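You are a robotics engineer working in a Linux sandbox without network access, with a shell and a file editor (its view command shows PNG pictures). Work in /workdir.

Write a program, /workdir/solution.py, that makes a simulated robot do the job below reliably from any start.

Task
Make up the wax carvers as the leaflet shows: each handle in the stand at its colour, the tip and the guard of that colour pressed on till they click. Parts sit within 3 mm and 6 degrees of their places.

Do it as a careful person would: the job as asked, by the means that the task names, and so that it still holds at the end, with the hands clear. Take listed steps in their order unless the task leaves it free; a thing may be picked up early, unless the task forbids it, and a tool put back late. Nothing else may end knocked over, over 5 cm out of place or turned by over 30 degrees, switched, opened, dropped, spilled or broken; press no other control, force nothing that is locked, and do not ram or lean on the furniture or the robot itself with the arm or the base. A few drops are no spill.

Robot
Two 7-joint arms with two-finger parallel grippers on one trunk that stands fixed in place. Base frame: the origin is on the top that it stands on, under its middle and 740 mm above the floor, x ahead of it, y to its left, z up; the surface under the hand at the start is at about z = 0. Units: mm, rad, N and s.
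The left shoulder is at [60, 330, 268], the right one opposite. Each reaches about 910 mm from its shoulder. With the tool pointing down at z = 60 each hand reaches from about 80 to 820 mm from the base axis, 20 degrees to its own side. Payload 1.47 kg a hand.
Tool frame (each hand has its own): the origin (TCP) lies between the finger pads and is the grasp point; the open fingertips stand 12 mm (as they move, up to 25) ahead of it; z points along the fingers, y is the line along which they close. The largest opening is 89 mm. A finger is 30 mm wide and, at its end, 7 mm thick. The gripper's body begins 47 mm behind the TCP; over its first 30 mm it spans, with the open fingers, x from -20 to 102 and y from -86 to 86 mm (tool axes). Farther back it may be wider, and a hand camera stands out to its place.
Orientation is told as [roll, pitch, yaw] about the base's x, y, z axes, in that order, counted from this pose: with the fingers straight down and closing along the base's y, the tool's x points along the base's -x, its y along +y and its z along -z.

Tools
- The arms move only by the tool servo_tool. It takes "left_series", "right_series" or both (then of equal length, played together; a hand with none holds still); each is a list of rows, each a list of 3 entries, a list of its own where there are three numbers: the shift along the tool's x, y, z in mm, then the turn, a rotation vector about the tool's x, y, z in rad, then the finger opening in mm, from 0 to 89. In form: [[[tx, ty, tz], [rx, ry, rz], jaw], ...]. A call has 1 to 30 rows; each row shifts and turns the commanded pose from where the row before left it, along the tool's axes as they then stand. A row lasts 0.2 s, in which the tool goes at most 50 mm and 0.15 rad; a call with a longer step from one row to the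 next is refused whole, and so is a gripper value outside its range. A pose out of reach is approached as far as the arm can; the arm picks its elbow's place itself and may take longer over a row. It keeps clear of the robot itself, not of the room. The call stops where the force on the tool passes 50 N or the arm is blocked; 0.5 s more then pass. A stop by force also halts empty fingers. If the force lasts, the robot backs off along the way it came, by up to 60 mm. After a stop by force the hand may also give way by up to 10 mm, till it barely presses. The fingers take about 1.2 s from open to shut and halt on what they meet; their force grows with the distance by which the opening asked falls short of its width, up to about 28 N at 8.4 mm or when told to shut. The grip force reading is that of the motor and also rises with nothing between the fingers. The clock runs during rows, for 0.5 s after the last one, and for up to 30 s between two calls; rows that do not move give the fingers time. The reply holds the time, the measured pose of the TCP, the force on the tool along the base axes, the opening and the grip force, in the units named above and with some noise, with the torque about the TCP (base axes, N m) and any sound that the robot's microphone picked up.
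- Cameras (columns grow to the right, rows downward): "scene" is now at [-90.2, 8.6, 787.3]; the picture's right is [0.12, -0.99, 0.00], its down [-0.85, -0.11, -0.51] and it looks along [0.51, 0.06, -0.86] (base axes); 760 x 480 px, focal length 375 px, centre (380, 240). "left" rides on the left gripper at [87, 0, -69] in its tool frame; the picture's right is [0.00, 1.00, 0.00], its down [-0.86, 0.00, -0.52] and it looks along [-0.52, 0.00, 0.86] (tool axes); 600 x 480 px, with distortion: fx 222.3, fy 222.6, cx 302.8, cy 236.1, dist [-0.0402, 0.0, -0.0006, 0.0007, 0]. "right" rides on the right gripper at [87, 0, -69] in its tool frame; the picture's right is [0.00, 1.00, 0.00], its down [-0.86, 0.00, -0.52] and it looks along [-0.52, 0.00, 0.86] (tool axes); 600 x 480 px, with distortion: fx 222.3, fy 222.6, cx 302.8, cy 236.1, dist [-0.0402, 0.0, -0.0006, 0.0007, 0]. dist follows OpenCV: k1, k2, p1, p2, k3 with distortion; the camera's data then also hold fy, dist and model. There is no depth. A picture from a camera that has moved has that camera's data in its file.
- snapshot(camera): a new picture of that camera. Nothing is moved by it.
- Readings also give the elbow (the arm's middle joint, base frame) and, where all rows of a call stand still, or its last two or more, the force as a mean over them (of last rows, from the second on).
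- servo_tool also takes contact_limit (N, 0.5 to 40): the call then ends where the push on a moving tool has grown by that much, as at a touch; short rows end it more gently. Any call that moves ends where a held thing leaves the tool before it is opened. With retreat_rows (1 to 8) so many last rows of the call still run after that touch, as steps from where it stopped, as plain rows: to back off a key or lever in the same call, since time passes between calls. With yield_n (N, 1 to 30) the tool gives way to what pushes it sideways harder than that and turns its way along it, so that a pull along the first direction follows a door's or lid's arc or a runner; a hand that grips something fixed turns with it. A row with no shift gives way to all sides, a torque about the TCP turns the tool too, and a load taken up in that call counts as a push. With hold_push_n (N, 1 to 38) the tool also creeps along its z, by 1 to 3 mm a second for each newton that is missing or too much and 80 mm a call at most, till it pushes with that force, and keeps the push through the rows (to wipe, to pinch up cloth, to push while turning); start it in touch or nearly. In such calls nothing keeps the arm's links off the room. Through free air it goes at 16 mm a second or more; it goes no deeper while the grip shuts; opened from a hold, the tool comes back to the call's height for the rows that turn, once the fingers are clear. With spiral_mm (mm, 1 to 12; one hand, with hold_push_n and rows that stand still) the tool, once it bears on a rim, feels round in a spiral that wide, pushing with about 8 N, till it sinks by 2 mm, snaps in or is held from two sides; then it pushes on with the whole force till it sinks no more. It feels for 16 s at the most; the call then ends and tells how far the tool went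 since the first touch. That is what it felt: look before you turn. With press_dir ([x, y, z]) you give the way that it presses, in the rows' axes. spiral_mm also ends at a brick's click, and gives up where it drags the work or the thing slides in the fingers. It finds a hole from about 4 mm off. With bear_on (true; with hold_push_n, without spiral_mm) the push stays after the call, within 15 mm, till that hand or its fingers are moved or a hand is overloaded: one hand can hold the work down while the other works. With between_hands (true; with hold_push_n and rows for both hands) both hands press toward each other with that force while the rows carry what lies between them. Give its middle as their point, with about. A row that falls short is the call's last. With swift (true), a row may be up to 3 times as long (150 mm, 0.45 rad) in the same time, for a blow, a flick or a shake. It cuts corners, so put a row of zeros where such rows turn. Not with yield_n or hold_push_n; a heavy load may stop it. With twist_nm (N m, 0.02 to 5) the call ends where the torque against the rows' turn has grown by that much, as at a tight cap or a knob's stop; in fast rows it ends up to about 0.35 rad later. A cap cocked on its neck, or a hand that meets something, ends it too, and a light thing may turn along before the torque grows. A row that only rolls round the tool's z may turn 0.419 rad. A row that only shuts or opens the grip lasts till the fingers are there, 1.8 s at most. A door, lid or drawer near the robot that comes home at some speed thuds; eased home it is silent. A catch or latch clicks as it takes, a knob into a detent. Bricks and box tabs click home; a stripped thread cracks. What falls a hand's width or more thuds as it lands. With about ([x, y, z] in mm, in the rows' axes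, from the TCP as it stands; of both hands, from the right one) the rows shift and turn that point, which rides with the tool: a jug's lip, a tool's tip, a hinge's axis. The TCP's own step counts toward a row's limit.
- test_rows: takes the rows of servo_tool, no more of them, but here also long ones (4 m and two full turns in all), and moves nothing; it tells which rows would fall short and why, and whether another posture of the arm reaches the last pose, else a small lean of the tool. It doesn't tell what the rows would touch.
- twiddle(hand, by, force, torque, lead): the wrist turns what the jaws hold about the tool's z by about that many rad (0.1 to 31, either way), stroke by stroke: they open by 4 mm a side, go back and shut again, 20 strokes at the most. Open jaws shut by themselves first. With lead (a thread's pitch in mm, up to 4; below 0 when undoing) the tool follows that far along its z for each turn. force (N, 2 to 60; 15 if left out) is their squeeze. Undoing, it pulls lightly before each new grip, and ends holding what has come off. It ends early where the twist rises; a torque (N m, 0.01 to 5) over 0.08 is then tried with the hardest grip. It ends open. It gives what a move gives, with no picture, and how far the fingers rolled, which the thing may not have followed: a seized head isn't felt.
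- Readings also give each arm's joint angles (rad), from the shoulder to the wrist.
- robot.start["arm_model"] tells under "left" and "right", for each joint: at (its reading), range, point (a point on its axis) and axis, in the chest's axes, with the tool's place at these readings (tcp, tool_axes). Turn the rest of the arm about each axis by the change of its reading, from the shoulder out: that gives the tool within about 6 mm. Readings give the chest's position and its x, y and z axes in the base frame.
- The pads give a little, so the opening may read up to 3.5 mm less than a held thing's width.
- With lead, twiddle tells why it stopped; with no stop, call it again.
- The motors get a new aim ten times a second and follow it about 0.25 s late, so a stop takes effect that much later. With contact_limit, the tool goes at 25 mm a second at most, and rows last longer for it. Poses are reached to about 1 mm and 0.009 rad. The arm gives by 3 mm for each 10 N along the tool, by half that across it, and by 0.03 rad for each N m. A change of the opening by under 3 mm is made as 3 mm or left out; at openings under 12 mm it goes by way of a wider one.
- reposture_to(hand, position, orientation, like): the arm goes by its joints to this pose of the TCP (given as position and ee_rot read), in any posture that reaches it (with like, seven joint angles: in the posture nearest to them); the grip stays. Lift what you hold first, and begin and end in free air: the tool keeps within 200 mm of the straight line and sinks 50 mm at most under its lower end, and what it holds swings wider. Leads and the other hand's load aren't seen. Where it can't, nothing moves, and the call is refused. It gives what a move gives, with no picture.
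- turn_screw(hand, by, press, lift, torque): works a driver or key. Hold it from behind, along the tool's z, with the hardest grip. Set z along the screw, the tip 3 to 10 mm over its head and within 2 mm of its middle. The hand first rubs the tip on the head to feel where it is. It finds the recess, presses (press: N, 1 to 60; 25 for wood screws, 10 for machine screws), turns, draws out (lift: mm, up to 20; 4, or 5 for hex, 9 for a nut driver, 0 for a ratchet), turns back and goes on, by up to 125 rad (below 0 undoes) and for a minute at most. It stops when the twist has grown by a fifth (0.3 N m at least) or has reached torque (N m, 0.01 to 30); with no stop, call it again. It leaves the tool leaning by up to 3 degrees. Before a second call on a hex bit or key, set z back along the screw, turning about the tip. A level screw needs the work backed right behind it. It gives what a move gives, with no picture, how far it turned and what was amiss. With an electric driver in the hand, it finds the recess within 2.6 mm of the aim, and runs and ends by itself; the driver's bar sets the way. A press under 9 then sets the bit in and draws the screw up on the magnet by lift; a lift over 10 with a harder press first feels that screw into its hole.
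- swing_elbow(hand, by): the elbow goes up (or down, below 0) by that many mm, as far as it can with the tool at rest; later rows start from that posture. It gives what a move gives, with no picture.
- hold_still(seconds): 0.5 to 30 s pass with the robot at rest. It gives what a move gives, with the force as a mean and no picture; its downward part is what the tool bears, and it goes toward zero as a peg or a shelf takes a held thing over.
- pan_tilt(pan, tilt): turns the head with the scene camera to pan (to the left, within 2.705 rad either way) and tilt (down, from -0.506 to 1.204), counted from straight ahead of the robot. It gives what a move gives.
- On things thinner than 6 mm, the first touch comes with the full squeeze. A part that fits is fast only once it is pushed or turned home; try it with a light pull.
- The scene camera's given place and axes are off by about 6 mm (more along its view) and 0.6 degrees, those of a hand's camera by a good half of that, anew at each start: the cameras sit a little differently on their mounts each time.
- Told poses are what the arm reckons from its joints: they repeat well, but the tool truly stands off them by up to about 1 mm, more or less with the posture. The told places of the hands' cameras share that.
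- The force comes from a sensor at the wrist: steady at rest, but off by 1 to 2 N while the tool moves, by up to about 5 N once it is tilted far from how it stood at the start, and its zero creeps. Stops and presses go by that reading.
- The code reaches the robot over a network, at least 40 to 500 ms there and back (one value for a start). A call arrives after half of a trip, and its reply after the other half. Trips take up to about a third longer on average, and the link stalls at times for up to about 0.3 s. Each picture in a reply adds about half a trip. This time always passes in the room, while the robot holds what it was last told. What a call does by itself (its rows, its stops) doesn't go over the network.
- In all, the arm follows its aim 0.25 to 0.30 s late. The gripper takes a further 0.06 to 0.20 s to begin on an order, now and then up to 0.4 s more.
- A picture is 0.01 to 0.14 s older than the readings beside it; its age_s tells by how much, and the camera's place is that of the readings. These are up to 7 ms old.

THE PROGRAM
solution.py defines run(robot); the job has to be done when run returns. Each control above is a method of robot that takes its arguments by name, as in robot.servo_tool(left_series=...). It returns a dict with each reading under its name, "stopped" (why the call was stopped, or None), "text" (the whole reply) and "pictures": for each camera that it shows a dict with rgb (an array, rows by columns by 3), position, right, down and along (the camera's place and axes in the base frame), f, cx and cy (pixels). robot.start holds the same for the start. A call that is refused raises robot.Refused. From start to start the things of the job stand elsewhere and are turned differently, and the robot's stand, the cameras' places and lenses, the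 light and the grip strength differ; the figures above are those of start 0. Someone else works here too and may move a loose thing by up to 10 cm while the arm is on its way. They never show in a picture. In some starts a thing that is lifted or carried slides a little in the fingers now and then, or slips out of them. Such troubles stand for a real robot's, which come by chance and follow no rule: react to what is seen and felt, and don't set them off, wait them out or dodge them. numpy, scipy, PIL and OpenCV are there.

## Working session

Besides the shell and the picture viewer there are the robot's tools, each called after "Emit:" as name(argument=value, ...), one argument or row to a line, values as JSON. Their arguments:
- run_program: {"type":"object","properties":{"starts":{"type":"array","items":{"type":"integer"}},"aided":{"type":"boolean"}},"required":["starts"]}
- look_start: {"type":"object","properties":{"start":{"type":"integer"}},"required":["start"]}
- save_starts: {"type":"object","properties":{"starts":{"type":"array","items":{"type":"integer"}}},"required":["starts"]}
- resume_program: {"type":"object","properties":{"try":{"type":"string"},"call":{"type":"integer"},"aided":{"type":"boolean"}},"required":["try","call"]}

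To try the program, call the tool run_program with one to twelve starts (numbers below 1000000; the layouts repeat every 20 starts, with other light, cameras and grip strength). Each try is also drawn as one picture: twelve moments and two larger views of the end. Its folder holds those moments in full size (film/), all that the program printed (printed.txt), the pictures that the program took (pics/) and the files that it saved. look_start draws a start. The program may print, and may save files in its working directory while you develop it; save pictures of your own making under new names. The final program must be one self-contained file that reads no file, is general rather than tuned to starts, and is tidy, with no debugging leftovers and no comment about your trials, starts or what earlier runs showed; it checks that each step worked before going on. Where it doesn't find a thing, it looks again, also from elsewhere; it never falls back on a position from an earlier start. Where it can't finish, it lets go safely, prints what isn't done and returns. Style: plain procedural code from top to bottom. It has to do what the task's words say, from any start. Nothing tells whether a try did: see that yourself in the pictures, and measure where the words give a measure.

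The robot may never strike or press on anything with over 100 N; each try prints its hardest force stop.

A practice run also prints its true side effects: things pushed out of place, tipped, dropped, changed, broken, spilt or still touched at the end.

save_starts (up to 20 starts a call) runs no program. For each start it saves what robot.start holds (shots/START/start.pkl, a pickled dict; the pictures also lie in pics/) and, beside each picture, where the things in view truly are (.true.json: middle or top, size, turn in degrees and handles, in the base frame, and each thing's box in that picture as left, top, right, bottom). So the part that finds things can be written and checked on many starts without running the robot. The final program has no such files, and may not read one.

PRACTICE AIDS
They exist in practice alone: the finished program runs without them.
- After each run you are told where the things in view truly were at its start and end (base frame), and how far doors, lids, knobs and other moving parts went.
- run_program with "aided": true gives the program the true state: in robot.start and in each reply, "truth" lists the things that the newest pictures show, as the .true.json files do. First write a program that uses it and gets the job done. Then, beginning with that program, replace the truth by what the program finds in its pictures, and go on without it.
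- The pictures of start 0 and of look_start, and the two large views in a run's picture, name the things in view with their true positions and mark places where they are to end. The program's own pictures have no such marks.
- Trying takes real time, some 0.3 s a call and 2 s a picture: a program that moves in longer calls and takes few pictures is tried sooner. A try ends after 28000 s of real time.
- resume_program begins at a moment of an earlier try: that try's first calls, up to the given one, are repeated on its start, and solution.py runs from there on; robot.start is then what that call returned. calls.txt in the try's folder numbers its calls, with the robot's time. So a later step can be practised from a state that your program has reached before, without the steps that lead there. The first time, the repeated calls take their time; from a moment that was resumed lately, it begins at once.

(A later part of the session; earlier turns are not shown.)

```bash
cd /workdir && grep -A24 "== the red guard try 1" runs/019_start48/log.txt | cut -c1-230; echo; grep -A20 "== the brown guard try 1" runs/019_start49/log.txt | cut -c1-230; echo; for s in 41 44; do grep -A14 "== the blue guard try 1" runs/019_start$s/log.txt | cut -c1-200 | head -6; grep -A2 "== the blue guard try 2" runs/019_start$s/log.txt | cut -c1-200; done; grep -h "slide" runs/019*/log.txt | awk '{print $4, $5}' | sort | uniq -c | sort -k3 | tr '\n' ';'
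```

```text
[607] == the red guard try 1 right
[614]  refresh [361.4 -97.9   8. ] [-0.23, -0.97, 0.0] 0.62 err [-0.8 -0.5  0. ] tilt 90.0/90
[629]  picked right pass foot [12.   0.  18.7] pitch -90.0 w 16.1
[638]  held right foot [12.   0.  18.7] pitch -90.0 -> foot [11.1 -0.2 18.1] pitch -90.4 0.51 err [-1.2  0.   0.4] tilt 45.6/45
[647]  handed True [340.1   8.8 158.5]
[650]     repos left {} [317.1  81.1 219.9] F [-0.2 -0.6  0.4] w 0.0 heard: thud | stopped (left hand): the held thing left the tool
[650]   !! set_in the left arm was stopped (left hand): the held thing left the tool; the commanded pose is now the measured one
[650]   !! take_on the left arm was stopped (left hand): the held thing left the tool; the commanded pose is now the measured one
[653]  LOST ['the red guard']
[674] == the yellow guard try 1 right
[682]  refresh [336.9 -42.3   8.1] [-0.95, -0.21, 0.22] 0.58 err [-0.2 -0.8  0.1] tilt 77.3/76
[696]  picked right pass foot [12.   0.  18.4] pitch -90.0 w 14.8
[703]  held right foot [12.   0.  18.4] pitch -90.0 -> foot [11.5  0.1 20. ] pitch -87.2 0.48 err [-1.1  0.1  0.8] tilt 42.2/44
[713]  handed True [339.6   8.1 159. ]
[718]  slide left True [1.0, 0.0, 0.56] foot [-0.4  0.  55.9] pitch 0.2 err [1.4 0.4 2.3] tilt 0.2/1
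[727]  lowered True foot [ 0.4 -0.6 96.1] click False
[728]     servo left {} [196.2  53.5 150.9] F [-0.8  0.8  5.3] w 15.1 heard: snap
[729]  pressed True [(150.9, 5), (150.9, 4)]
[732]  set in True
[732] == the blue guard try 1 right
[741]  refresh [ 310.7 -261.1    8. ] [-0.41, -0.91, 0.0] 0.62 err [-1.1 -0.9  0. ] tilt 90.0/90
[755]  picked right pass foot [12.   0.  19.3] pitch -90.0 w 16.1
[764]  held right foot [12.   0.  19.3] pitch -90.0 -> foot [10.3 -0.1 15.8] pitch -93.0 0.48 err [-1.7  0.   2.3] tilt 48.0/45
[773]  handed True [339.    7.9 158.4]
[779]  slide left True [0.0, 0.0, 0.63] foot [-0.7  0.  56.6] pitch 0.0 err [1.3 0.1 1.1] tilt 0.3/0

[1092] == the brown guard try 1 right
[1103]  refresh [ 398.5 -262.     8. ] [-0.56, 0.83, 0.0] 0.59 err [-0.2  0.   0. ] tilt 90.0/90
[1117]  picked right pass foot [12.  0. 19.] pitch -90.0 w 16.0
[1125]  held right foot [12.  0. 19.] pitch -90.0 -> foot [12.1  0.2 18.5] pitch -90.3 0.5 err [ 0.5 -0.1  0.2] tilt 45.4/45
[1135]  handed True [339.6   6.9 157.8]
[1137]     repos left {} [297.6  45.  126.8] F [ 0.6  0.9 -0.7] w 0.0 stopped (left hand): the held thing left the tool
[1137]   !! set_in the left arm was stopped (left hand): the held thing left the tool; the commanded pose is now the measured one
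[1137]   !! take_on the left arm was stopped (left hand): the held thing left the tool; the commanded pose is now the measured one
[1140]  LOST ['the brown guard']
[1148] == the yellow guard try 1 right
[1159]  refresh [ 364.7 -120.7    8. ] [-0.16, -0.99, 0.0] 0.55 err [0.5 0.2 0. ] tilt 90.0/90
[1174]  picked right pass foot [12.   0.  18.2] pitch -90.0 w 16.0
[1185]  held right foot [12.   0.  18.2] pitch -90.0 -> foot [11.1  0.  17.2] pitch -90.6 0.52 err [ 0.4 -1.   0.7] tilt 45.8/45
[1194]  handed True [340.4   7.3 159.5]
[1201]  slide left True [0.5, 0.0, 0.58] foot [ 0.4  0.  55.7] pitch -0.2 err [0.6 0.2 0.1] tilt 0.1/0
[1211]  lowered True foot [ 0.3  0.4 95.1] click False
[1215]     servo left {} [194.9 -97.1 148.7] F [ 0.3  3.6 13.4] w 16.0 heard: snap
[1216]  pressed True [(150.1, 2), (149.8, 8), (149.7, 10), (148.7, 13), (148.6, 0)]
[1220]  set in True
[1220] == the brown guard try 2 left
[1228]  refresh [274.5  40.5   8. ] [-0.5, 0.87, 0.0] 0.55 err [-0.1 -0.1  0. ] tilt 90.0/89

[608] == the blue guard try 1 right
[616]  refresh [ 341.6 -334.6    8. ] [-0.57, -0.82, 0.0] 0.63 err [-0.5 -0.4  0. ] tilt 90.0/89
[629]   !! pick_up the fingers didn't get hold of it
[629]   !! take_on the fingers didn't get hold of it
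[634] == the purple guard try 1 right
[639]  refresh [ 236.9 -340.1    8. ] [0.12, 0.99, 0.0] 0.57 err [-0.4 -0.8  0. ] tilt 90.0/90
[695] == the blue guard try 2 right
[702]  refresh [ 376.  -341.5    8. ] [-0.01, -1.0, 0.0] 0.63 err [-0.3  0.   0. ] tilt 90.0/89
[714]  picked right pass foot [-12.    0.   18.3] pitch 90.0 w 14.8
[641] == the blue guard try 1 right
[651]  refresh [ 496.5 -390.7    8. ] [-0.94, 0.35, 0.0] 0.61 err [-0.   0.4  0. ] tilt 90.0/90
[663]   !! pick_up the fingers didn't get hold of it
[663]   !! take_on the fingers didn't get hold of it
[668] == the purple guard try 1 right
[675]  refresh [ 441.9 -243.9    8. ] [0.32, -0.95, 0.0] 0.59 err [-0.2  0.2  0. ] tilt 90.0/90
[732] == the blue guard try 2 right
[740]  refresh [ 566.9 -424.8    8. ] [-0.95, 0.32, 0.0] 0.66 err [ 0.1 -0.5  0. ] tilt 90.0/89
[754]  picked right pass foot [12.   0.  18.6] pitch -90.0 w 14.8
     12 True [-0.5,;      3 True [-1.0,;      2 True [-1.5,;      2 True [-2.0,;      2 True [-3.0,;     39 True [0.0,;     12 True [0.5,;     11 True [1.0,;      4 True [1.5,;      2 True [2.0,;      1 True [2.5,;      1 True [3.0,;      1 False [6.0,;
```

```bash
cd /workdir && wc -l src/*.py && cat src/10_head.py src/15_parts.py src/20_arm.py
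```

```text
   96 src/10_head.py
   50 src/15_parts.py
  127 src/20_arm.py
  216 src/30_move.py
  115 src/40_see.py
  119 src/50_room.py
  278 src/60_find.py
  162 src/70_plan.py
  162 src/80_look.py
  323 src/85_work.py
  116 src/90_run.py
 1764 total
"""Makes up the wax carvers: handles into the stand, then the tips, then the guards.

Parts that lie are picked from above by one hand and passed to the other, which takes them end on.
Every part is set in with an upright hand, guided by the hand cameras and by touch.
Lengths are in mm and places in the base frame, unless a name or a comment says otherwise.
"""
import cv2
import numpy as np
from scipy import ndimage
from scipy.optimize import least_squares, linear_sum_assignment
from scipy.spatial.transform import Rotation

HANDS = ("left", "right")
OTHER = {"left": "right", "right": "left"}
X, Y, Z = np.eye(3)
TOOL_DOWN = np.diag([-1.0, 1.0, -1.0])
NO_BALLS = np.zeros((0, 4))
DICE = np.random.default_rng(0)

link = {}      # the robot and its newest reply
arms = {}      # for each hand: its model, commanded pose, camera mount and load
world = {}     # what has been found in the room


# ---------------------------------------------------------------- geometry

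def unit(v):
    v = np.asarray(v, float)
    return v / np.maximum(np.linalg.norm(v, axis=-1, keepdims=True), 1e-12)


def turn(rotvec):
    return Rotation.from_rotvec(rotvec).as_matrix()


def turn_between(a, b):
    """Rotation vector that takes the frame a to the frame b, in the base's axes."""
    return Rotation.from_matrix(b @ a.T).as_rotvec()


def heading(angle):
    return np.array([np.cos(angle), np.sin(angle), 0.0])


def frame(x, z):
    """Axes, as columns, with this z and with x as near to the given one as it can be."""
    z = unit(z)
    x = unit(x - z * (x @ z))
    return np.column_stack([x, np.cross(z, x), z])


def across(axis):
    """Two directions square to an axis and to each other."""
    return frame(np.eye(3)[np.argmin(np.abs(axis))], axis).T[:2]


def beads(a, b, radius, step=None):
    """A rod from a to b as a row of balls [x, y, z, radius]."""
    a, b = np.asarray(a, float), np.asarray(b, float)
    count = int(np.ceil(np.linalg.norm(b - a) / (step or 0.8 * radius))) + 1
    return np.column_stack([np.linspace(a, b, count), np.full(count, radius)])


def placed(balls, position, axes):
    return np.column_stack([balls[:, :3] @ axes.T + position, balls[:, 3]])


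def specks(points):
    """Each point as a set of one ball without size."""
    return np.insert(np.asarray(points, float), 3, 0, -1)[..., None, :]


def block(middle, angle, length, width, top):
    """An upright box as its faces [normal, offset]; its length lies along the heading."""
    normals = np.array([heading(angle), -heading(angle), heading(angle + np.pi / 2), -heading(angle + np.pi / 2), Z])
    reach = np.array([length / 2, length / 2, width / 2, width / 2, top])
    return np.column_stack([normals, normals[:, :2] @ np.asarray(middle)[:2] + reach])


def gap_to_solids(balls, solids):
    """Least gap between balls (..., n, 4) and convex solids."""
    gap = np.full(balls.shape[:-2], 1e3)
    for faces in solids:
        outside = (balls[..., :3] @ faces[:, :3].T - faces[:, 3]).max(-1)
        gap = np.minimum(gap, (outside - balls[..., 3]).min(-1))
    return gap


def gap_to_balls(balls, others):
    """Least gap between balls (..., n, 4) and other balls (..., m, 4)."""
    if others.shape[-2] == 0:
        return np.full(balls.shape[:-2], 1e3)
    a, b = balls[..., :3], others[..., :3]
    square = (a * a).sum(-1)[..., :, None] + (b * b).sum(-1)[..., None, :] - 2 * a @ np.swapaxes(b, -1, -2)
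    return (np.sqrt(np.maximum(square, 0)) - balls[..., :, None, 3] - others[..., None, :, 3]).min((-1, -2))



# ---------------------------------------------------------------- the parts

COLOURS = ("red", "brown", "yellow", "blue", "purple")
# Each part as round lengths (from, to, radius, look), counted along its axis from its foot.
SHAPES = {"handle": ((0, 85, 6.5, "paint"), (85, 97, 5.0, "brass")),
          "tip": ((0, 11, 1.5, "steel"), (11, 25, 5.0, "paint"), (25, 43, 1.1, "steel"), (43, 54, 4.0, "blade")),
          "guard": ((0, 34, 8.0, "paint"), (34, 58, 8.0, "clear"), (58, 63, 8.0, "paint"))}
ROUNDING = {"handle": 2.0, "tip": 1.5, "guard": 1.0}   # radius of the edges at the ends of the paint
BOARDS = {"tip block": (200, 40, 20), "guard board": (200, 40, 12), "handle rest": (190, 70, 7)}   # length, width, height
STAND_TOP, HOLE_PITCH, DOT_OFFSET = 44.0, 48.0, 18.0
LEAFLET_WIDTH, LEAFLET_HEIGHT, LEAFLET_LEAN = 420.0, 270.0, np.radians(24)


def part_balls(part):
    rods = []
    for low, high, radius, _ in SHAPES[part["kind"]]:
        inset = 0.6 * min(radius, (high - low) / 2)
        rods.append(beads(part["foot"] + (low + inset) * part["axis"], part["foot"] + (high - inset) * part["axis"], radius, max(radius, 4)))
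    return np.vstack(rods)


def painted_length(part):
    return next(length[:3] for length in SHAPES[part["kind"]] if length[3] == "paint")


def middle_of(thing):
    """The middle of a part's main painted length, or of a board's underside."""
    return thing["foot"] + thing["axis"] * (0 if thing["kind"] in BOARDS else np.mean(painted_length(thing)[:2]))


def board_solids(board):
    """A board with its ribs or pegs; a board's axis lies along its length."""
    angle, aside = np.arctan2(board["axis"][1], board["axis"][0]), np.cross(Z, board["axis"])
    solids = [block(board["foot"], angle, *BOARDS[board["kind"]])]
    if board["kind"] == "handle rest":
        solids += [block(board["foot"] + side * aside, angle, 190, 8, 22) for side in (-25, 25)]
    if board["kind"] == "guard board":
        solids += [block(board["foot"] + along * board["axis"], angle, 9, 9, 28) for along in range(-80, 81, 40)]
    return solids


def solids():
    return list(world["solids"].values()) + [solid for board in world["boards"].values() for solid in board_solids(board)]


def resting_parts(but=None):
    """The parts whose places are known and that no hand holds."""
    return [part for part in world["parts"].values() if part is not but and "foot" in part and "hand" not in part]

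# ---------------------------------------------------------------- the robot's shape and postures

# Rods (joints before it, one end, other end, radius) of the left arm with all joints at zero, from its shoulder.
ARM_RODS = [(0, (0, 0, -240), (0, 0, -110), 48), (1, (0, 0, -100), (0, 15, 0), 50),
            (2, (0, 0, 0), (0, -85, 0), 48), (2, (0, -85, 0), (0, -85, 125), 48), (2, (0, -85, 125), (0, 0, 125), 48),
            (3, (0, 0, 150), (10, -10, 290), 48), (3, (10, -10, 290), (52, 0, 293), 48),
            (4, (52, 0, 293), (52, 75, 293), 45), (4, (52, 75, 293), (-25, 75, 400), 42),
            (4, (-25, 75, 400), (-25, 0, 400), 42), (4, (-25, 0, 400), (-25, 0, 520), 42),
            (5, (-25, 0, 520), (-25, 55, 635), 40), (6, (-25, 0, 635), (-101, 0, 625), 44),
            (6, (-101, 0, 625), (-101, 0, 710), 42)]
CAMERA_POST = np.vstack([beads((0, 0, 110), (-150, 0, 720), 42), beads((0, 0, 0), (0, 0, 50), 50), beads((-140, 0, 760), (-100, 0, 780), 85)]
                        + [beads((-100, side, 97), (62, side, 97), 17) for side in (-20, 0, 20)])
# The gripper's body with its camera, in the tool's axes.
PALM = np.vstack([beads((x, -40, -59), (x, 40, -59), 13) for x in (-11, 11)]
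                 + [beads((0, -24, z), (0, 24, z), radius) for z, radius in ((-80, 31), (-105, 35), (-130, 38))]
                 + [beads((40, 0, -120), (85, 0, -90), 9), beads((95, -4, -83), (95, 4, -83), 20), beads((-40, 0, -92), (-40, 0, -112), 23)])


def finger_balls(jaw):
    """The two fingers and their links, in the tool's axes."""
    half, back = jaw / 2, 13 * (jaw / 89) ** 2.5
    rods = [beads((-11.5, half + 3.5, z - back), (11.5, half + 3.5, z - back), 3.5, 4) for z in (21.5, 16.5)]
    rods += [beads((-9, half + 6.5, z - back), (9, half + 6.5, z - back), 6.5, 6) for z in (9, 0, -9)]
    rods += [beads((x, half + 13, -20 - back), (x, 0.4 * half + 16, -44), 9) for x in (-6, 6)]
    rods.append(beads((0, half + 15, -22 - back), (0, 0.85 * half + 45, -44 - 2 * back), 8))
    one = np.vstack(rods)
    return np.vstack([one, one * [1, -1, 1, 1]])


def read_arm_model(hand):
    """Turns the told joint axes back to the zero posture, from which all others are reckoned."""
    start = link["robot"].start
    told = start["arm_model"][hand]
    axes, shift = np.eye(3), np.array([0, 0, start["chest position"][2]], float)
    points, directions = [], []
    for point, axis, angle in zip(told["point"], told["axis"], told["at"]):
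        points.append(axes @ point + shift)
        directions.append(np.round(axes @ axis))
        undo = turn(-angle * unit(axes @ axis))
        axes, shift = undo @ axes, undo @ (shift - points[-1]) + points[-1]
    mirror = np.array([1, np.sign(points[0][1]), 1])
    rods = [beads(points[0] + mirror * a, points[0] + mirror * b, radius, radius) for _, a, b, radius in ARM_RODS]
    arms[hand] = {"points": np.array(points), "directions": np.array(directions), "range": np.array(told["range"]),
                  "tcp": axes @ told["tcp"] + shift, "tool": np.round(axes @ np.array(told["tool_axes"]).T),
                  "balls": np.vstack(rods), "owner": np.repeat([rod[0] for rod in ARM_RODS], [len(r) for r in rods]),
                  "load": NO_BALLS, "trail": [], "refused": []}


def link_frames(hand, postures):
    """How each link is turned and shifted from the zero posture; postures has a row of seven angles each."""
    arm = arms[hand]
    axes, shifts = [np.tile(np.eye(3), (len(postures), 1, 1))], [np.zeros((len(postures), 3))]
    for point, direction, angles in zip(arm["points"], arm["directions"], np.transpose(postures)):
        axes.append(axes[-1] @ turn(angles[:, None] * direction))
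        shifts.append(shifts[-1] + (axes[-2] - axes[-1]) @ point)
    return np.stack(axes, 1), np.stack(shifts, 1)


def postures_for(hand, position, axes):
    """The family of postures that give a tool pose, taken along the last joint's angle."""
    arm = arms[hand]
    shoulder, sense = arm["points"][0], arm["directions"][0, 2]
    upper, fore = arm["points"][3] - shoulder, arm["points"][5] - arm["points"][3]
    q7 = np.arange(-2.95, 2.96, 0.04)
    wrist_axes = axes @ arm["tool"].T @ turn(-sense * q7[:, None] * Z)
    reach = position - wrist_axes @ (arm["tcp"] - arm["points"][5]) - shoulder
    bend = ((reach ** 2).sum(1) - upper @ upper - fore @ fore) / (2 * np.linalg.norm(upper) * np.linalg.norm(fore))
    q4 = np.arccos(np.clip(bend, -1, 1)) + np.arctan2(upper[0], upper[2]) - np.arctan2(fore[0], fore[2])
    elbow = turn(q4[:, None] * Y)
    line, line_zero, hinge = unit(reach), unit(upper + elbow @ fore), wrist_axes @ Y
    along = (line_zero * (elbow @ Z)).sum(1)
    side_zero = unit(elbow @ Z - along[:, None] * line_zero)
    tip = (line * hinge).sum(1)
    first = unit(hinge - tip[:, None] * line)
    share = -along * tip / np.sqrt(np.maximum((1 - along ** 2) * (1 - tip ** 2), 1e-12))
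    solved = (np.abs(bend) < 0.995) & (np.abs(share) < 1)
    found = []
    for sign in (1, -1):
        side = share[:, None] * first + sign * np.sqrt(np.maximum(1 - share ** 2, 0))[:, None] * np.cross(line, first)
        ball = np.stack([line, side, np.cross(line, side)], 2) @ np.stack([line_zero, side_zero, np.cross(line_zero, side_zero)], 1)
        rest = np.swapaxes(ball @ elbow, 1, 2) @ wrist_axes
        q5, q6 = sense * np.arctan2(-rest[:, 0, 1], rest[:, 1, 1]), np.arctan2(-rest[:, 2, 0], rest[:, 2, 2])
        for flip in (1, -1):
            q1 = sense * np.arctan2(flip * ball[:, 1, 2], flip * ball[:, 0, 2])
            q2 = flip * np.arccos(np.clip(ball[:, 2, 2], -1, 1))
            q3 = sense * np.arctan2(flip * ball[:, 2, 1], -flip * ball[:, 2, 0])
            found.append(np.column_stack([q1, q2, q3, q4, q5, q6, q7])[solved])
    found = np.vstack(found)
    erect = found[(np.abs(found[:, 1]) < 0.12) & (np.abs(found[:, 2]) < 1.7)]   # with the upper arm upright, joint 1 can do the work of joint 3
    erect[:, :3] = np.column_stack([erect[:, 0] + erect[:, 2], erect[:, 1] * np.cos(erect[:, 2]), 0 * erect[:, 2]])
    found = np.vstack([found[(np.abs(found[:, 1]) > 0.12) | (np.abs(found[:, 2]) < 0.7)], erect])
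    return found[within_range(hand, found) & (np.abs(found[:, [0, 2, 4]]) < [2.3, 1.5, 1.7]).all(1) & (found[:, 1] < 1.35) & (found[:, 5] < 2.55)]


def within_range(hand, postures, margin=0.07):
    limits = arms[hand]["range"]
    return ((postures > limits[:, 0] + margin) & (postures < limits[:, 1] - margin)).all(1)


def follow(hand, posture, position, axes):
    """The postures that the arm passes on a straight move of its tool; None if it can't get there."""
    arm, passed = arms[hand], [np.array(posture, float)]
    for _ in range(120):
        turns, shifts = (part[0] for part in link_frames(hand, passed[-1][None]))
        tcp = turns[7] @ arm["tcp"] + shifts[7]
        error = np.r_[(position - tcp) / 200, turn_between(turns[7] @ arm["tool"], axes)]
        if np.linalg.norm(error) < 0.004:
            return np.array(passed) if within_range(hand, np.array(passed), 0.03).all() else None
        directions = np.einsum("nij,nj->ni", turns[:7], arm["directions"])
        levers = tcp - np.einsum("nij,nj->ni", turns[:7], arm["points"]) - shifts[:7]
        jacobian = np.vstack([np.cross(directions, levers).T / 200, directions.T])
        step = jacobian.T @ np.linalg.solve(jacobian @ jacobian.T + 1e-4 * np.eye(6), error)
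        passed.append(passed[-1] + step * min(1, 0.08 / np.abs(step).max()))
    return None


def arm_balls(hand, postures, jaw):
    """The balls of the arm's links, and those of its hand with the load, in each posture."""
    arm = arms[hand]
    turns, shifts = link_frames(hand, postures)
    links = np.einsum("nkij,kj->nki", turns[:, arm["owner"]], arm["balls"][:, :3]) + shifts[:, arm["owner"]]
    gripper = placed(np.vstack([PALM, finger_balls(jaw)[::3], arm["load"]]), arm["tcp"], arm["tool"])
    carried = gripper[:, :3] @ np.swapaxes(turns[:, 7], 1, 2) + shifts[:, 7, None]
    return tuple(np.concatenate([centres, np.broadcast_to(radii[:, None], centres.shape[:2] + (1,))], 2)
                 for centres, radii in ((links, arm["balls"][:, 3]), (carried, gripper[:, 3])))
```

```bash
cd /workdir && cat src/30_move.py src/70_plan.py
```

```text
# ---------------------------------------------------------------- planning and making moves

PARKED = np.array([-0.1, -0.55, 0, 1.75, 0, 1.9, 0])


def command(name, **arguments):
    """Calls the robot; keeps its readings and whether it heard a click."""
    reply = getattr(link["robot"], name)(**arguments)
    if "left_position" in reply:
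        link["reply"] = reply
    link["clicked"] |= any("snap" in line or "click" in line for line in reply["text"].splitlines() if line.startswith("heard"))
    return reply


def measured_pose(hand):
    reply = link["reply"]
    return np.array(reply[hand + "_position"], float), Rotation.from_euler("xyz", reply[hand + "_ee_rot"]).as_matrix() @ TOOL_DOWN


def posture(hand):
    return np.array(link["reply"][hand + "_joint angles"], float)


def pose_of(hand, angles):
    turns, shifts = link_frames(hand, np.array([angles]))
    return turns[0, 7] @ arms[hand]["tcp"] + shifts[0, 7], turns[0, 7] @ arms[hand]["tool"]


def thing_gap(balls, but=None):
    """Least gap between balls (..., n, 4) and the room with everything in it, but for one part."""
    return np.minimum(gap_to_solids(balls, solids()), gap_to_balls(balls, np.vstack([NO_BALLS, *map(part_balls, resting_parts(but))])))


def bulk(hand, angles, jaw=None):
    """The balls of an arm in a posture, without its fingers and load unless an opening is given. The robot keeps well off its feet."""
    links, gripper = arm_balls(hand, np.array([angles]), jaw or 0)
    return np.vstack([links[0] + np.outer(arms[hand]["owner"] <= 1, [0, 0, 0, 15]), gripper[0, :len(PALM) if jaw is None else None]])


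def body_gap(hand, postures, jaw, other=None):
    """Least gap of an arm to the room and to the rest of the robot; the hand's gap to the things is left out."""
    links, gripper = arm_balls(hand, postures, jaw)
    owner = arms[hand]["owner"]
    rest = other if other is not None else bulk(OTHER[hand], posture(OTHER[hand]), arms[OTHER[hand]]["jaw"])
    swinging = np.concatenate([links[:, owner >= 2], gripper], 1)
    outer = np.concatenate([links[:, owner >= 5], gripper], 1)
    return np.minimum.reduce([thing_gap(links[:, owner >= 2]), gap_to_balls(swinging, CAMERA_POST),
                              gap_to_balls(swinging, rest), gap_to_balls(outer, links[:, owner <= 2]) - 16])


def was_refused(hand, postures):
    """Which postures are much like one to which the robot would not go."""
    return np.any([np.abs(postures - refused).max(-1) < 0.2 for refused in arms[hand]["refused"]] + [np.zeros(len(postures), bool)], axis=0)


def plan_posture(hand, poses, jaw=None, other=None, least=8.0):
    """A posture at the first pose from which straight moves lead clear through all the others; else None."""
    jaw = arms[hand]["jaw"] if jaw is None else jaw
    options = postures_for(hand, *poses[-1])
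    if len(options) == 0:
        return None
    options = options[::1 + len(options) // 50]
    gaps = body_gap(hand, options, jaw, other)
    cost = (np.maximum(45 - gaps, 0) / 15) ** 2 + 0.5 * (options[:, [2, 4]] ** 2).sum(1) + 0.1 * np.abs(options - posture(hand)).sum(1)
    cost += 20 * np.maximum(options[:, 3] - 2.98, 0) + 2 * np.maximum(0.35 - np.abs(options[:, 5]), 0)
    for index in [i for i in np.argsort(cost) if gaps[i] > least][:12:2]:
        passed = options[index][None]
        for pose in poses[::-1]:
            onward = follow(hand, passed[-1], *pose)
            if onward is None:
                break
            passed = np.vstack([passed, onward])
        else:
            if body_gap(hand, passed, jaw, other).min() > least and within_range(hand, passed[-1:])[0] and not was_refused(hand, passed[-1:])[0]:
                return passed[-1]
    return None


def sweep_is_clear(hand, a, b):
    """Whether the way by the joints from a to b leaves room enough; near its ends, no more is asked for than there is."""
    span = np.abs(b - a).max()
    share = np.linspace(0, 1, int(span / 0.07) + 3)
    postures, jaw = a + share[:, None] * (b - a), arms[hand]["jaw"]
    gaps = np.minimum(body_gap(hand, postures, jaw), thing_gap(arm_balls(hand, postures, jaw)[1]))
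    asked = np.minimum(np.minimum(gaps[0] + 12 * span * share, gaps[-1] + 12 * span * (1 - share)) - 2, 20)
    return gaps[-1] > 3 and (gaps >= asked).all()


def waypoints(hand, start, goal):
    """Clear postures that might lead from one posture to another, the likeliest first."""
    raised = [follow(hand, end, pose_of(hand, end)[0] + rise * Z, pose_of(hand, end)[1]) for rise in (50, 120) for end in (start, goal)]
    vias = [passed[-1] for passed in raised if passed is not None] + arms[hand]["trail"][-6:]
    vias += [np.array([swing, lean, 0, bend, 0, np.pi - lean - bend, (start[6] + goal[6]) / 2])
             for swing in ((start[0] + goal[0]) / 2, start[0], goal[0], 0.0) for lean, bend in ((-0.5, 2.0), (-0.7, 2.3), (-0.2, 1.6), (-0.7, 1.6))]
    vias += list(start + DICE.uniform(0, 1, (30, 7)) * (goal - start) + DICE.normal(0, 0.25, (30, 7)))
    vias.sort(key=lambda via: np.linalg.norm(via - start) + np.linalg.norm(via - goal))
    vias += [end + DICE.normal(0, spread, 7) for spread in np.linspace(0.1, 0.5, 90) for end in (start, goal)]
    vias, jaw = np.array(vias), arms[hand]["jaw"]
    vias = vias[within_range(hand, vias, 0.2) & (vias[:, 1] > min(-0.8, start[1], goal[1])) & (vias[:, 5] < 2.4) & ~was_refused(hand, vias)]
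    return vias[np.minimum(body_gap(hand, vias, jaw), thing_gap(arm_balls(hand, vias, jaw)[1])) > 22]


def route(hand, goal, detour):
    """Postures to pass on the way to the goal posture, or None. Ways are grown from both ends until they meet."""
    start = posture(hand)
    if not detour and sweep_is_clear(hand, start, goal):
        return [goal]
    trees = [[start]], [[goal]]
    for via in waypoints(hand, start, goal) if sweep_is_clear(hand, goal, goal) else ():
        joined = []
        for tree in trees:
            nearest = tree[:1] + sorted(tree[1:], key=lambda way: 0.3 * len(way) + np.abs(way[-1] - via).max())[:2]
            joined.append(next((way + [via] for way in nearest if sweep_is_clear(hand, way[-1], via)), None))
            if joined[-1]:
                tree.append(joined[-1])
        if all(joined):
            return joined[0][1:] + joined[1][-2::-1]
    return None


def legs(hand, a, b):
    """Postures that cut the way by the joints from a to b into legs on which the tool keeps near a straight line, as the robot asks."""
    (start, _), (middle, _), (end, _) = (pose_of(hand, angles) for angles in (a, (a + b) / 2, b))
    if np.abs(b - a).max() < 2.2 and np.linalg.norm(middle - (start + end) / 2) < 100 and middle[2] > min(start[2], end[2]) - 20:
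        return [b]
    return legs(hand, a, (a + b) / 2) + legs(hand, (a + b) / 2, b)


def reposture(hand, angles):
    """Moves an arm by its joints. Returns whether it took the posture asked for."""
    position, axes = pose_of(hand, angles)
    try:
        reply = command("reposture_to", hand=hand, position=position.tolist(), like=angles.tolist(),
                        orientation=Rotation.from_matrix(axes @ TOOL_DOWN).as_euler("xyz").tolist())
    except link["robot"].Refused:
        arms[hand]["refused"] = arms[hand]["refused"][-5:] + [angles]
        return False
    arms[hand]["trail"].append(angles)
    arms[hand].update(parked=False, aim=measured_pose(hand) if reply["stopped"] else (position, axes))
    if reply["stopped"]:
        raise RuntimeError(f"the {hand} arm was {reply['stopped']}")
    return np.abs(posture(hand) - angles).max() < 0.5


def go_to_posture(hand, goal):
    """Returns whether the arm found a clear way there. Where the robot doesn't go as asked, a new way is planned."""
    for detour in (False, True, True) if goal is not None else ():
        way = route(hand, goal, detour)
        if way is None:
            break
        if all(reposture(hand, angles) for a, b in zip([posture(hand)] + way, way) for angles in legs(hand, a, b)):
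            return True
        if np.linalg.norm(measured_pose(hand)[0] - pose_of(hand, goal)[0]) < 5 and np.abs(posture(hand) - goal)[3:].max() < 0.5:
            return True
    return False


def travel(hand, poses):
    """Goes to the first pose, in a posture from which straight moves lead on through the others. Returns whether it could."""
    for _ in range(2):
        goal = plan_posture(hand, poses)
        if go_to_posture(hand, goal):
            return True
        if goal is None or not was_refused(hand, goal[None])[0]:
            break
    return False


def park(hand):
    """Raises an arm on its own side, out of the other's way and the head camera's view; the other goes first if it bars the way."""
    for each in (hand, OTHER[hand], hand):
        if not arms[hand].get("parked") and not arms[each].get("parked"):
            arms[each]["parked"] = go_to_posture(each, PARKED)
    if not arms[hand]["parked"]:
        raise RuntimeError(f"the {hand} arm has no clear way up")


def outward(hand, place):
    """The heading from an arm's foot to a place."""
    return np.arctan2(*(place - arms[hand]["points"][0])[1::-1])


def hand_balls(hand, pose, jaw=None):
    return placed(np.vstack([PALM, finger_balls(arms[hand]["jaw"] if jaw is None else jaw), arms[hand]["load"]]), *pose)


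def rows_between(start, goal, jaw, step):
    (position, axes), (target, target_axes) = start, goal
    rotvec = axes.T @ turn_between(axes, target_axes)
    count = int(np.ceil(max(np.linalg.norm(target - position) / step, np.linalg.norm(rotvec) / 0.12, 1)))
    return [[((axes @ turn(rotvec * i / count)).T @ (target - position) / count).tolist(), (rotvec / count).tolist(), float(jaw)]
            for i in range(count)]


def glide(hand, position, axes=None, step=30.0, **options):
    """Moves the tool in a straight line. Returns why it stopped short, or None; a stop is a failure unless it was asked for."""
    arm = arms[hand]
    goal = (np.asarray(position, float), arm["aim"][1] if axes is None else axes)
    rows = rows_between(arm["aim"], goal, arm["jaw"], step)
    arm["parked"] = False
    for first in range(0, len(rows), 30):
        reply = command("servo_tool", **{hand + "_series": rows[first:first + 30]}, **options)
        if reply["stopped"]:
            arm["aim"] = measured_pose(hand)
            if not options:
                raise RuntimeError(f"the {hand} hand was {reply['stopped']}")
            return reply["stopped"]
    arm["aim"] = goal
    return None


def set_jaw(hand, jaw):
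    arms[hand]["jaw"] = float(jaw)
    return command("servo_tool", **{hand + "_series": [[[0, 0, 0], [0, 0, 0], float(jaw)]]})[hand + "_width"]



# ---------------------------------------------------------------- choosing grips
# A grip is a part's foot and axis in the tool's axes.

SEAT = {"handle": 10.0, "tip": 96.0, "guard": 93.0}       # height of a part's foot when it is home
RIM = {"handle": STAND_TOP, "tip": 107.0, "guard": 150.0}  # height of the top of what takes it
WIDTH = {"handle": 13.0, "tip": 10.0, "guard": 16.0}
OPENINGS = {"handle": (30, 22), "tip": (28, 19), "guard": (32, 26, 22)}
HOVER = 70.0


def grip_at(pitch, along, depth, shift=0.0):
    """The part's point this far along it lies at (shift, 0, depth). At a pitch of 0 degrees the hand is end on, over its top."""
    axis = np.array([np.sin(np.radians(pitch)), 0, -np.cos(np.radians(pitch))])
    return np.array([shift, 0, depth]) - along * axis, axis


def end_grips(kind):
    """Grips with which a part can be set in, each with its cost. A leaning hand reaches nearer to its arm's foot."""
    if kind == "tip":
        return [(0, grip_at(0, 18, 19.5)), (1.2, grip_at(25, 19.5, 20, -9)), (1.2, grip_at(-25, 19.5, 20, 9)), (3, grip_at(0, 23.5, 19.5)),
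                (3.5, grip_at(36, 19.5, 20, -10)), (4.5, grip_at(47, 19.5, 20.5, -10))]
    along = {"handle": 87, "guard": 56}[kind]
    return [(0, grip_at(0, along, 0))] + [(cost, grip_at(pitch, along - 6, 7)) for cost, pitch in ((1.2, 25), (1.2, -25), (3.5, 45))]


def side_grips(kind, alongs):
    """Grips across a lying part, each with its cost; the fingertips pass its axis as far as what it lies on allows."""
    grips = []
    for rank, along in enumerate(alongs):
        for extra, below in enumerate({"handle": (10, 5), "tip": (4,), "guard": (6.5, 4.5)}[kind]):
            for tilt, inset in ((0, 15), (20, 9), (-20, 9), (35, 7), (-35, 7)):
                depth = 25 - (below - inset * abs(np.sin(np.radians(tilt)))) / np.cos(np.radians(tilt))
                grips += [(0.3 * rank + 0.8 * extra + abs(tilt) / 20, grip_at(side * (90 - tilt), along, depth, side * np.sign(tilt) * (15 - inset)))
                          for side in (1, -1) if depth < 24]
    return grips


def is_end_on(grip):
    return grip[1][2] < -0.62


def pose_for(grip, foot, axis, toward):
    """The tool pose that has a part there in this grip; the hand, or end on its camera, is on the side named."""
    axes = frame(toward, axis) @ frame(X if is_end_on(grip) else -Z, grip[1]).T
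    return foot - axes @ grip[0], axes


def drawn_back(pose, distance=HOVER):
    return pose[0] - distance * pose[1][:, 2], pose[1]


def raised(pose, rise):
    return pose[0] + rise * Z, pose[1]


def hole_of(hand, part):
    return arms[hand]["holes"][world["hole"][part["colour"]]] * [1, 1, 0]


def plan_setting(hand, part, grip):
    """The heading of the hand's camera with which it can set a part in, or None."""
    hole, kind = hole_of(hand, part), part["kind"]
    rest = bulk(OTHER[hand], PARKED)
    neighbours = np.vstack([NO_BALLS] + [part_balls(other) for other in resting_parts() if other["colour"] != part["colour"]])
    for angle in np.radians([0, 20, -20, 45, -45, 70, -70, 95, -95, 180, 135, -135]):
        poses = [pose_for(grip, hole + z * Z, Z, heading(angle)) for z in (RIM[kind] + 60, SEAT[kind])]
        balls = placed(np.vstack([PALM, finger_balls(OPENINGS[kind][0])]), *poses[1])
        if min(gap_to_solids(balls, solids()), gap_to_balls(balls, neighbours)) > 4 and plan_posture(hand, poses, 30, rest) is not None:
            return heading(angle)
    return None


def plan_takings(giver, part, grip):
    """The ways, best first, in which the other hand can take a held part end on: its grip, opening and pose in the giver's axes."""
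    holding = np.vstack([PALM, finger_balls(WIDTH[part["kind"]] + 2)])
    jaw, ways = OPENINGS[part["kind"]][0], []
    for cost, end_grip in end_grips(part["kind"]):
        found = []
        for extra, toward in ((0, Y), (0, -Y), (0.4, Z), (0.5, -Z)):
            pose = pose_for(end_grip, *grip, toward)
            if gap_to_balls(placed(finger_balls(jaw), *pose), holding) > 0.5 and gap_to_balls(placed(PALM, *pose), holding) > 12:
                found.append((cost + extra, end_grip, jaw, pose))
        if found and plan_setting(OTHER[giver], part, end_grip) is not None:
            ways += found
    return [way[1:] for way in sorted(ways, key=lambda way: way[0])]


def plan_meeting(giver, part, grip):
    """Where the giver holds a part out, as low as there is room: its posture and the taker's grip, opening and side. Else None."""
    taker, middle = OTHER[giver], grip[0] + 45 * grip[1]
    takings, load = plan_takings(giver, part, grip), part_balls(dict(part, foot=grip[0], axis=grip[1]))
    onward = -np.pi / 2 if giver == "left" else np.pi / 2
    places = [(x, y, z) for z in (150, 200, 250, 300) for x, y in ((340, 0), (270, 0), (400, 0), (330, 130), (330, -130))]
    for end_grip, jaw, (position, axes) in takings[:6]:
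        both = np.vstack([PALM, finger_balls(jaw), load, placed(np.vstack([PALM, finger_balls(jaw)]), position, axes)])
        for place, swing in [(place, swing) for swing in (0, 0.5, -0.5) for place in places]:
            turned = frame(heading(onward + swing), -Z) @ frame(Z - axes[:, 2], Z + axes[:, 2]).T
            giving = (place - turned @ middle, turned)
            taking = (giving[0] + turned @ position, turned @ axes)
            if thing_gap(placed(both, *giving), part) < 25:
                continue
            hands = np.vstack([placed(PALM, *taking), placed(PALM, *drawn_back(taking))])
            angles = plan_posture(giver, [giving, drawn_back(giving, 50)], jaw, hands, 10)
            if angles is not None and plan_posture(taker, [drawn_back(taking), taking], jaw, bulk(giver, angles), 10) is not None:
                return angles, end_grip, jaw, taking[1][:, 0]
    return None


def pick_options(part):
    """The ways to take a resting part that leave the hand clear: (cost, use, grip, opening, side), where use is what can follow."""
    kind, axis = part["kind"], part["axis"]
    if axis[2] > 0.8:
        ways = [(cost, "set", grip, jaw, heading(angle)) for cost, grip in end_grips(kind) for jaw in OPENINGS[kind][:2]
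                for angle in np.arange(0, 2 * np.pi, np.pi / 12)]
    else:
        low, high = {"handle": ((43, 30, 18), (58, 72)), "tip": ((1,), (18,)), "guard": ((12, 7, 2), (22, 32, 44, 56))}[kind]
        ways = [(cost + extra, use, grip, jaw, Z) for use, extra, alongs in (("pass", 0, low), ("move", 8, high))
                for cost, grip in side_grips(kind, alongs) for jaw in OPENINGS[kind]]
        if kind == "guard":
            ways += [(10 + abs(shift) / 9 + abs(lean) * 3 + depth / 4 - 3, "move", (np.array([shift, -31.5 * side, depth]), side * Y), 75, turn(lean * axis) @ Z)
                     for shift in (0, 9, -9, 13, -13) for side in (1, -1) for lean in (0, 0.4, -0.4, 0.8, -0.8) for depth in (13, 15.5)]
    near = np.vstack([NO_BALLS] + [part_balls(other) for other in resting_parts(part) if np.linalg.norm(other["foot"] - part["foot"]) < 260])
    under = middle_of(part) - (WIDTH[kind] / 2 + 2.5) * Z
    beds = [solid for solid in solids() if gap_to_solids(specks(under), [solid]) < 0 or solid is world["solids"]["table"]]
    beside = [solid for solid in solids() if gap_to_solids(specks(under), [solid]) >= 0 and solid is not world["solids"]["table"]]
    options = []
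    for cost, use, grip, jaw, toward in ways:
        pose = pose_for(grip, part["foot"], axis, toward)
        shut = 63 if jaw > 63 else WIDTH[kind]
        fingers, palm = placed(np.vstack([finger_balls(jaw), finger_balls(shut)]), *pose), placed(PALM, *pose)
        if gap_to_solids(fingers, beds) < 0.3:
            continue
        gap = min(min(gap_to_solids(balls, beside), gap_to_balls(balls, near)) - margin for balls, margin in ((fingers, 0), (palm, 6)))
        if gap > -0.5:
            play = (jaw - shut) / 2
            options.append((cost + 5 / (gap + 1.5) + 4 / play + (9 if gap < 0.8 else 0), use, grip, jaw, toward))
    return options


def plan_pick(part):
    """The best way to take a resting part so that the job can go on from there: (cost, hand, use, grip, opening, side), or None."""
    options = []
    for cost, use, grip, jaw, toward in pick_options(part):
        position, axes = pose_for(grip, part["foot"], part["axis"], toward)
        for hand in HANDS:
            reach = np.linalg.norm((position - arms[hand]["points"][0])[:2])
            twist = np.arccos(np.clip(unit(axes[:, 0] * [1, 1, 0]) @ heading(outward(hand, position)), -1, 1))
            options.append((cost + abs(reach - 350) / 400 + 0.1 * twist ** 2, hand, use, grip, jaw, toward))
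    goes_on, reached = {}, {}
    for option in sorted(options, key=lambda option: option[0]):
        _, hand, use, grip, jaw, toward = option
        pose, key = pose_for(grip, part["foot"], part["axis"], toward), (hand, *grip[0], *grip[1])
        if not goes_on.get(key, True) or not reached.get((*key, *toward), True):
            continue
        reached[(*key, *toward)] = plan_posture(hand, [drawn_back(pose), pose], jaw, bulk(OTHER[hand], PARKED), 10) is not None
        if reached[(*key, *toward)]:
            goes_on[key] = use == "move" or {"set": plan_setting, "pass": plan_meeting}[use](hand, part, grip) is not None
            if goes_on[key]:
                return option
    return None
```

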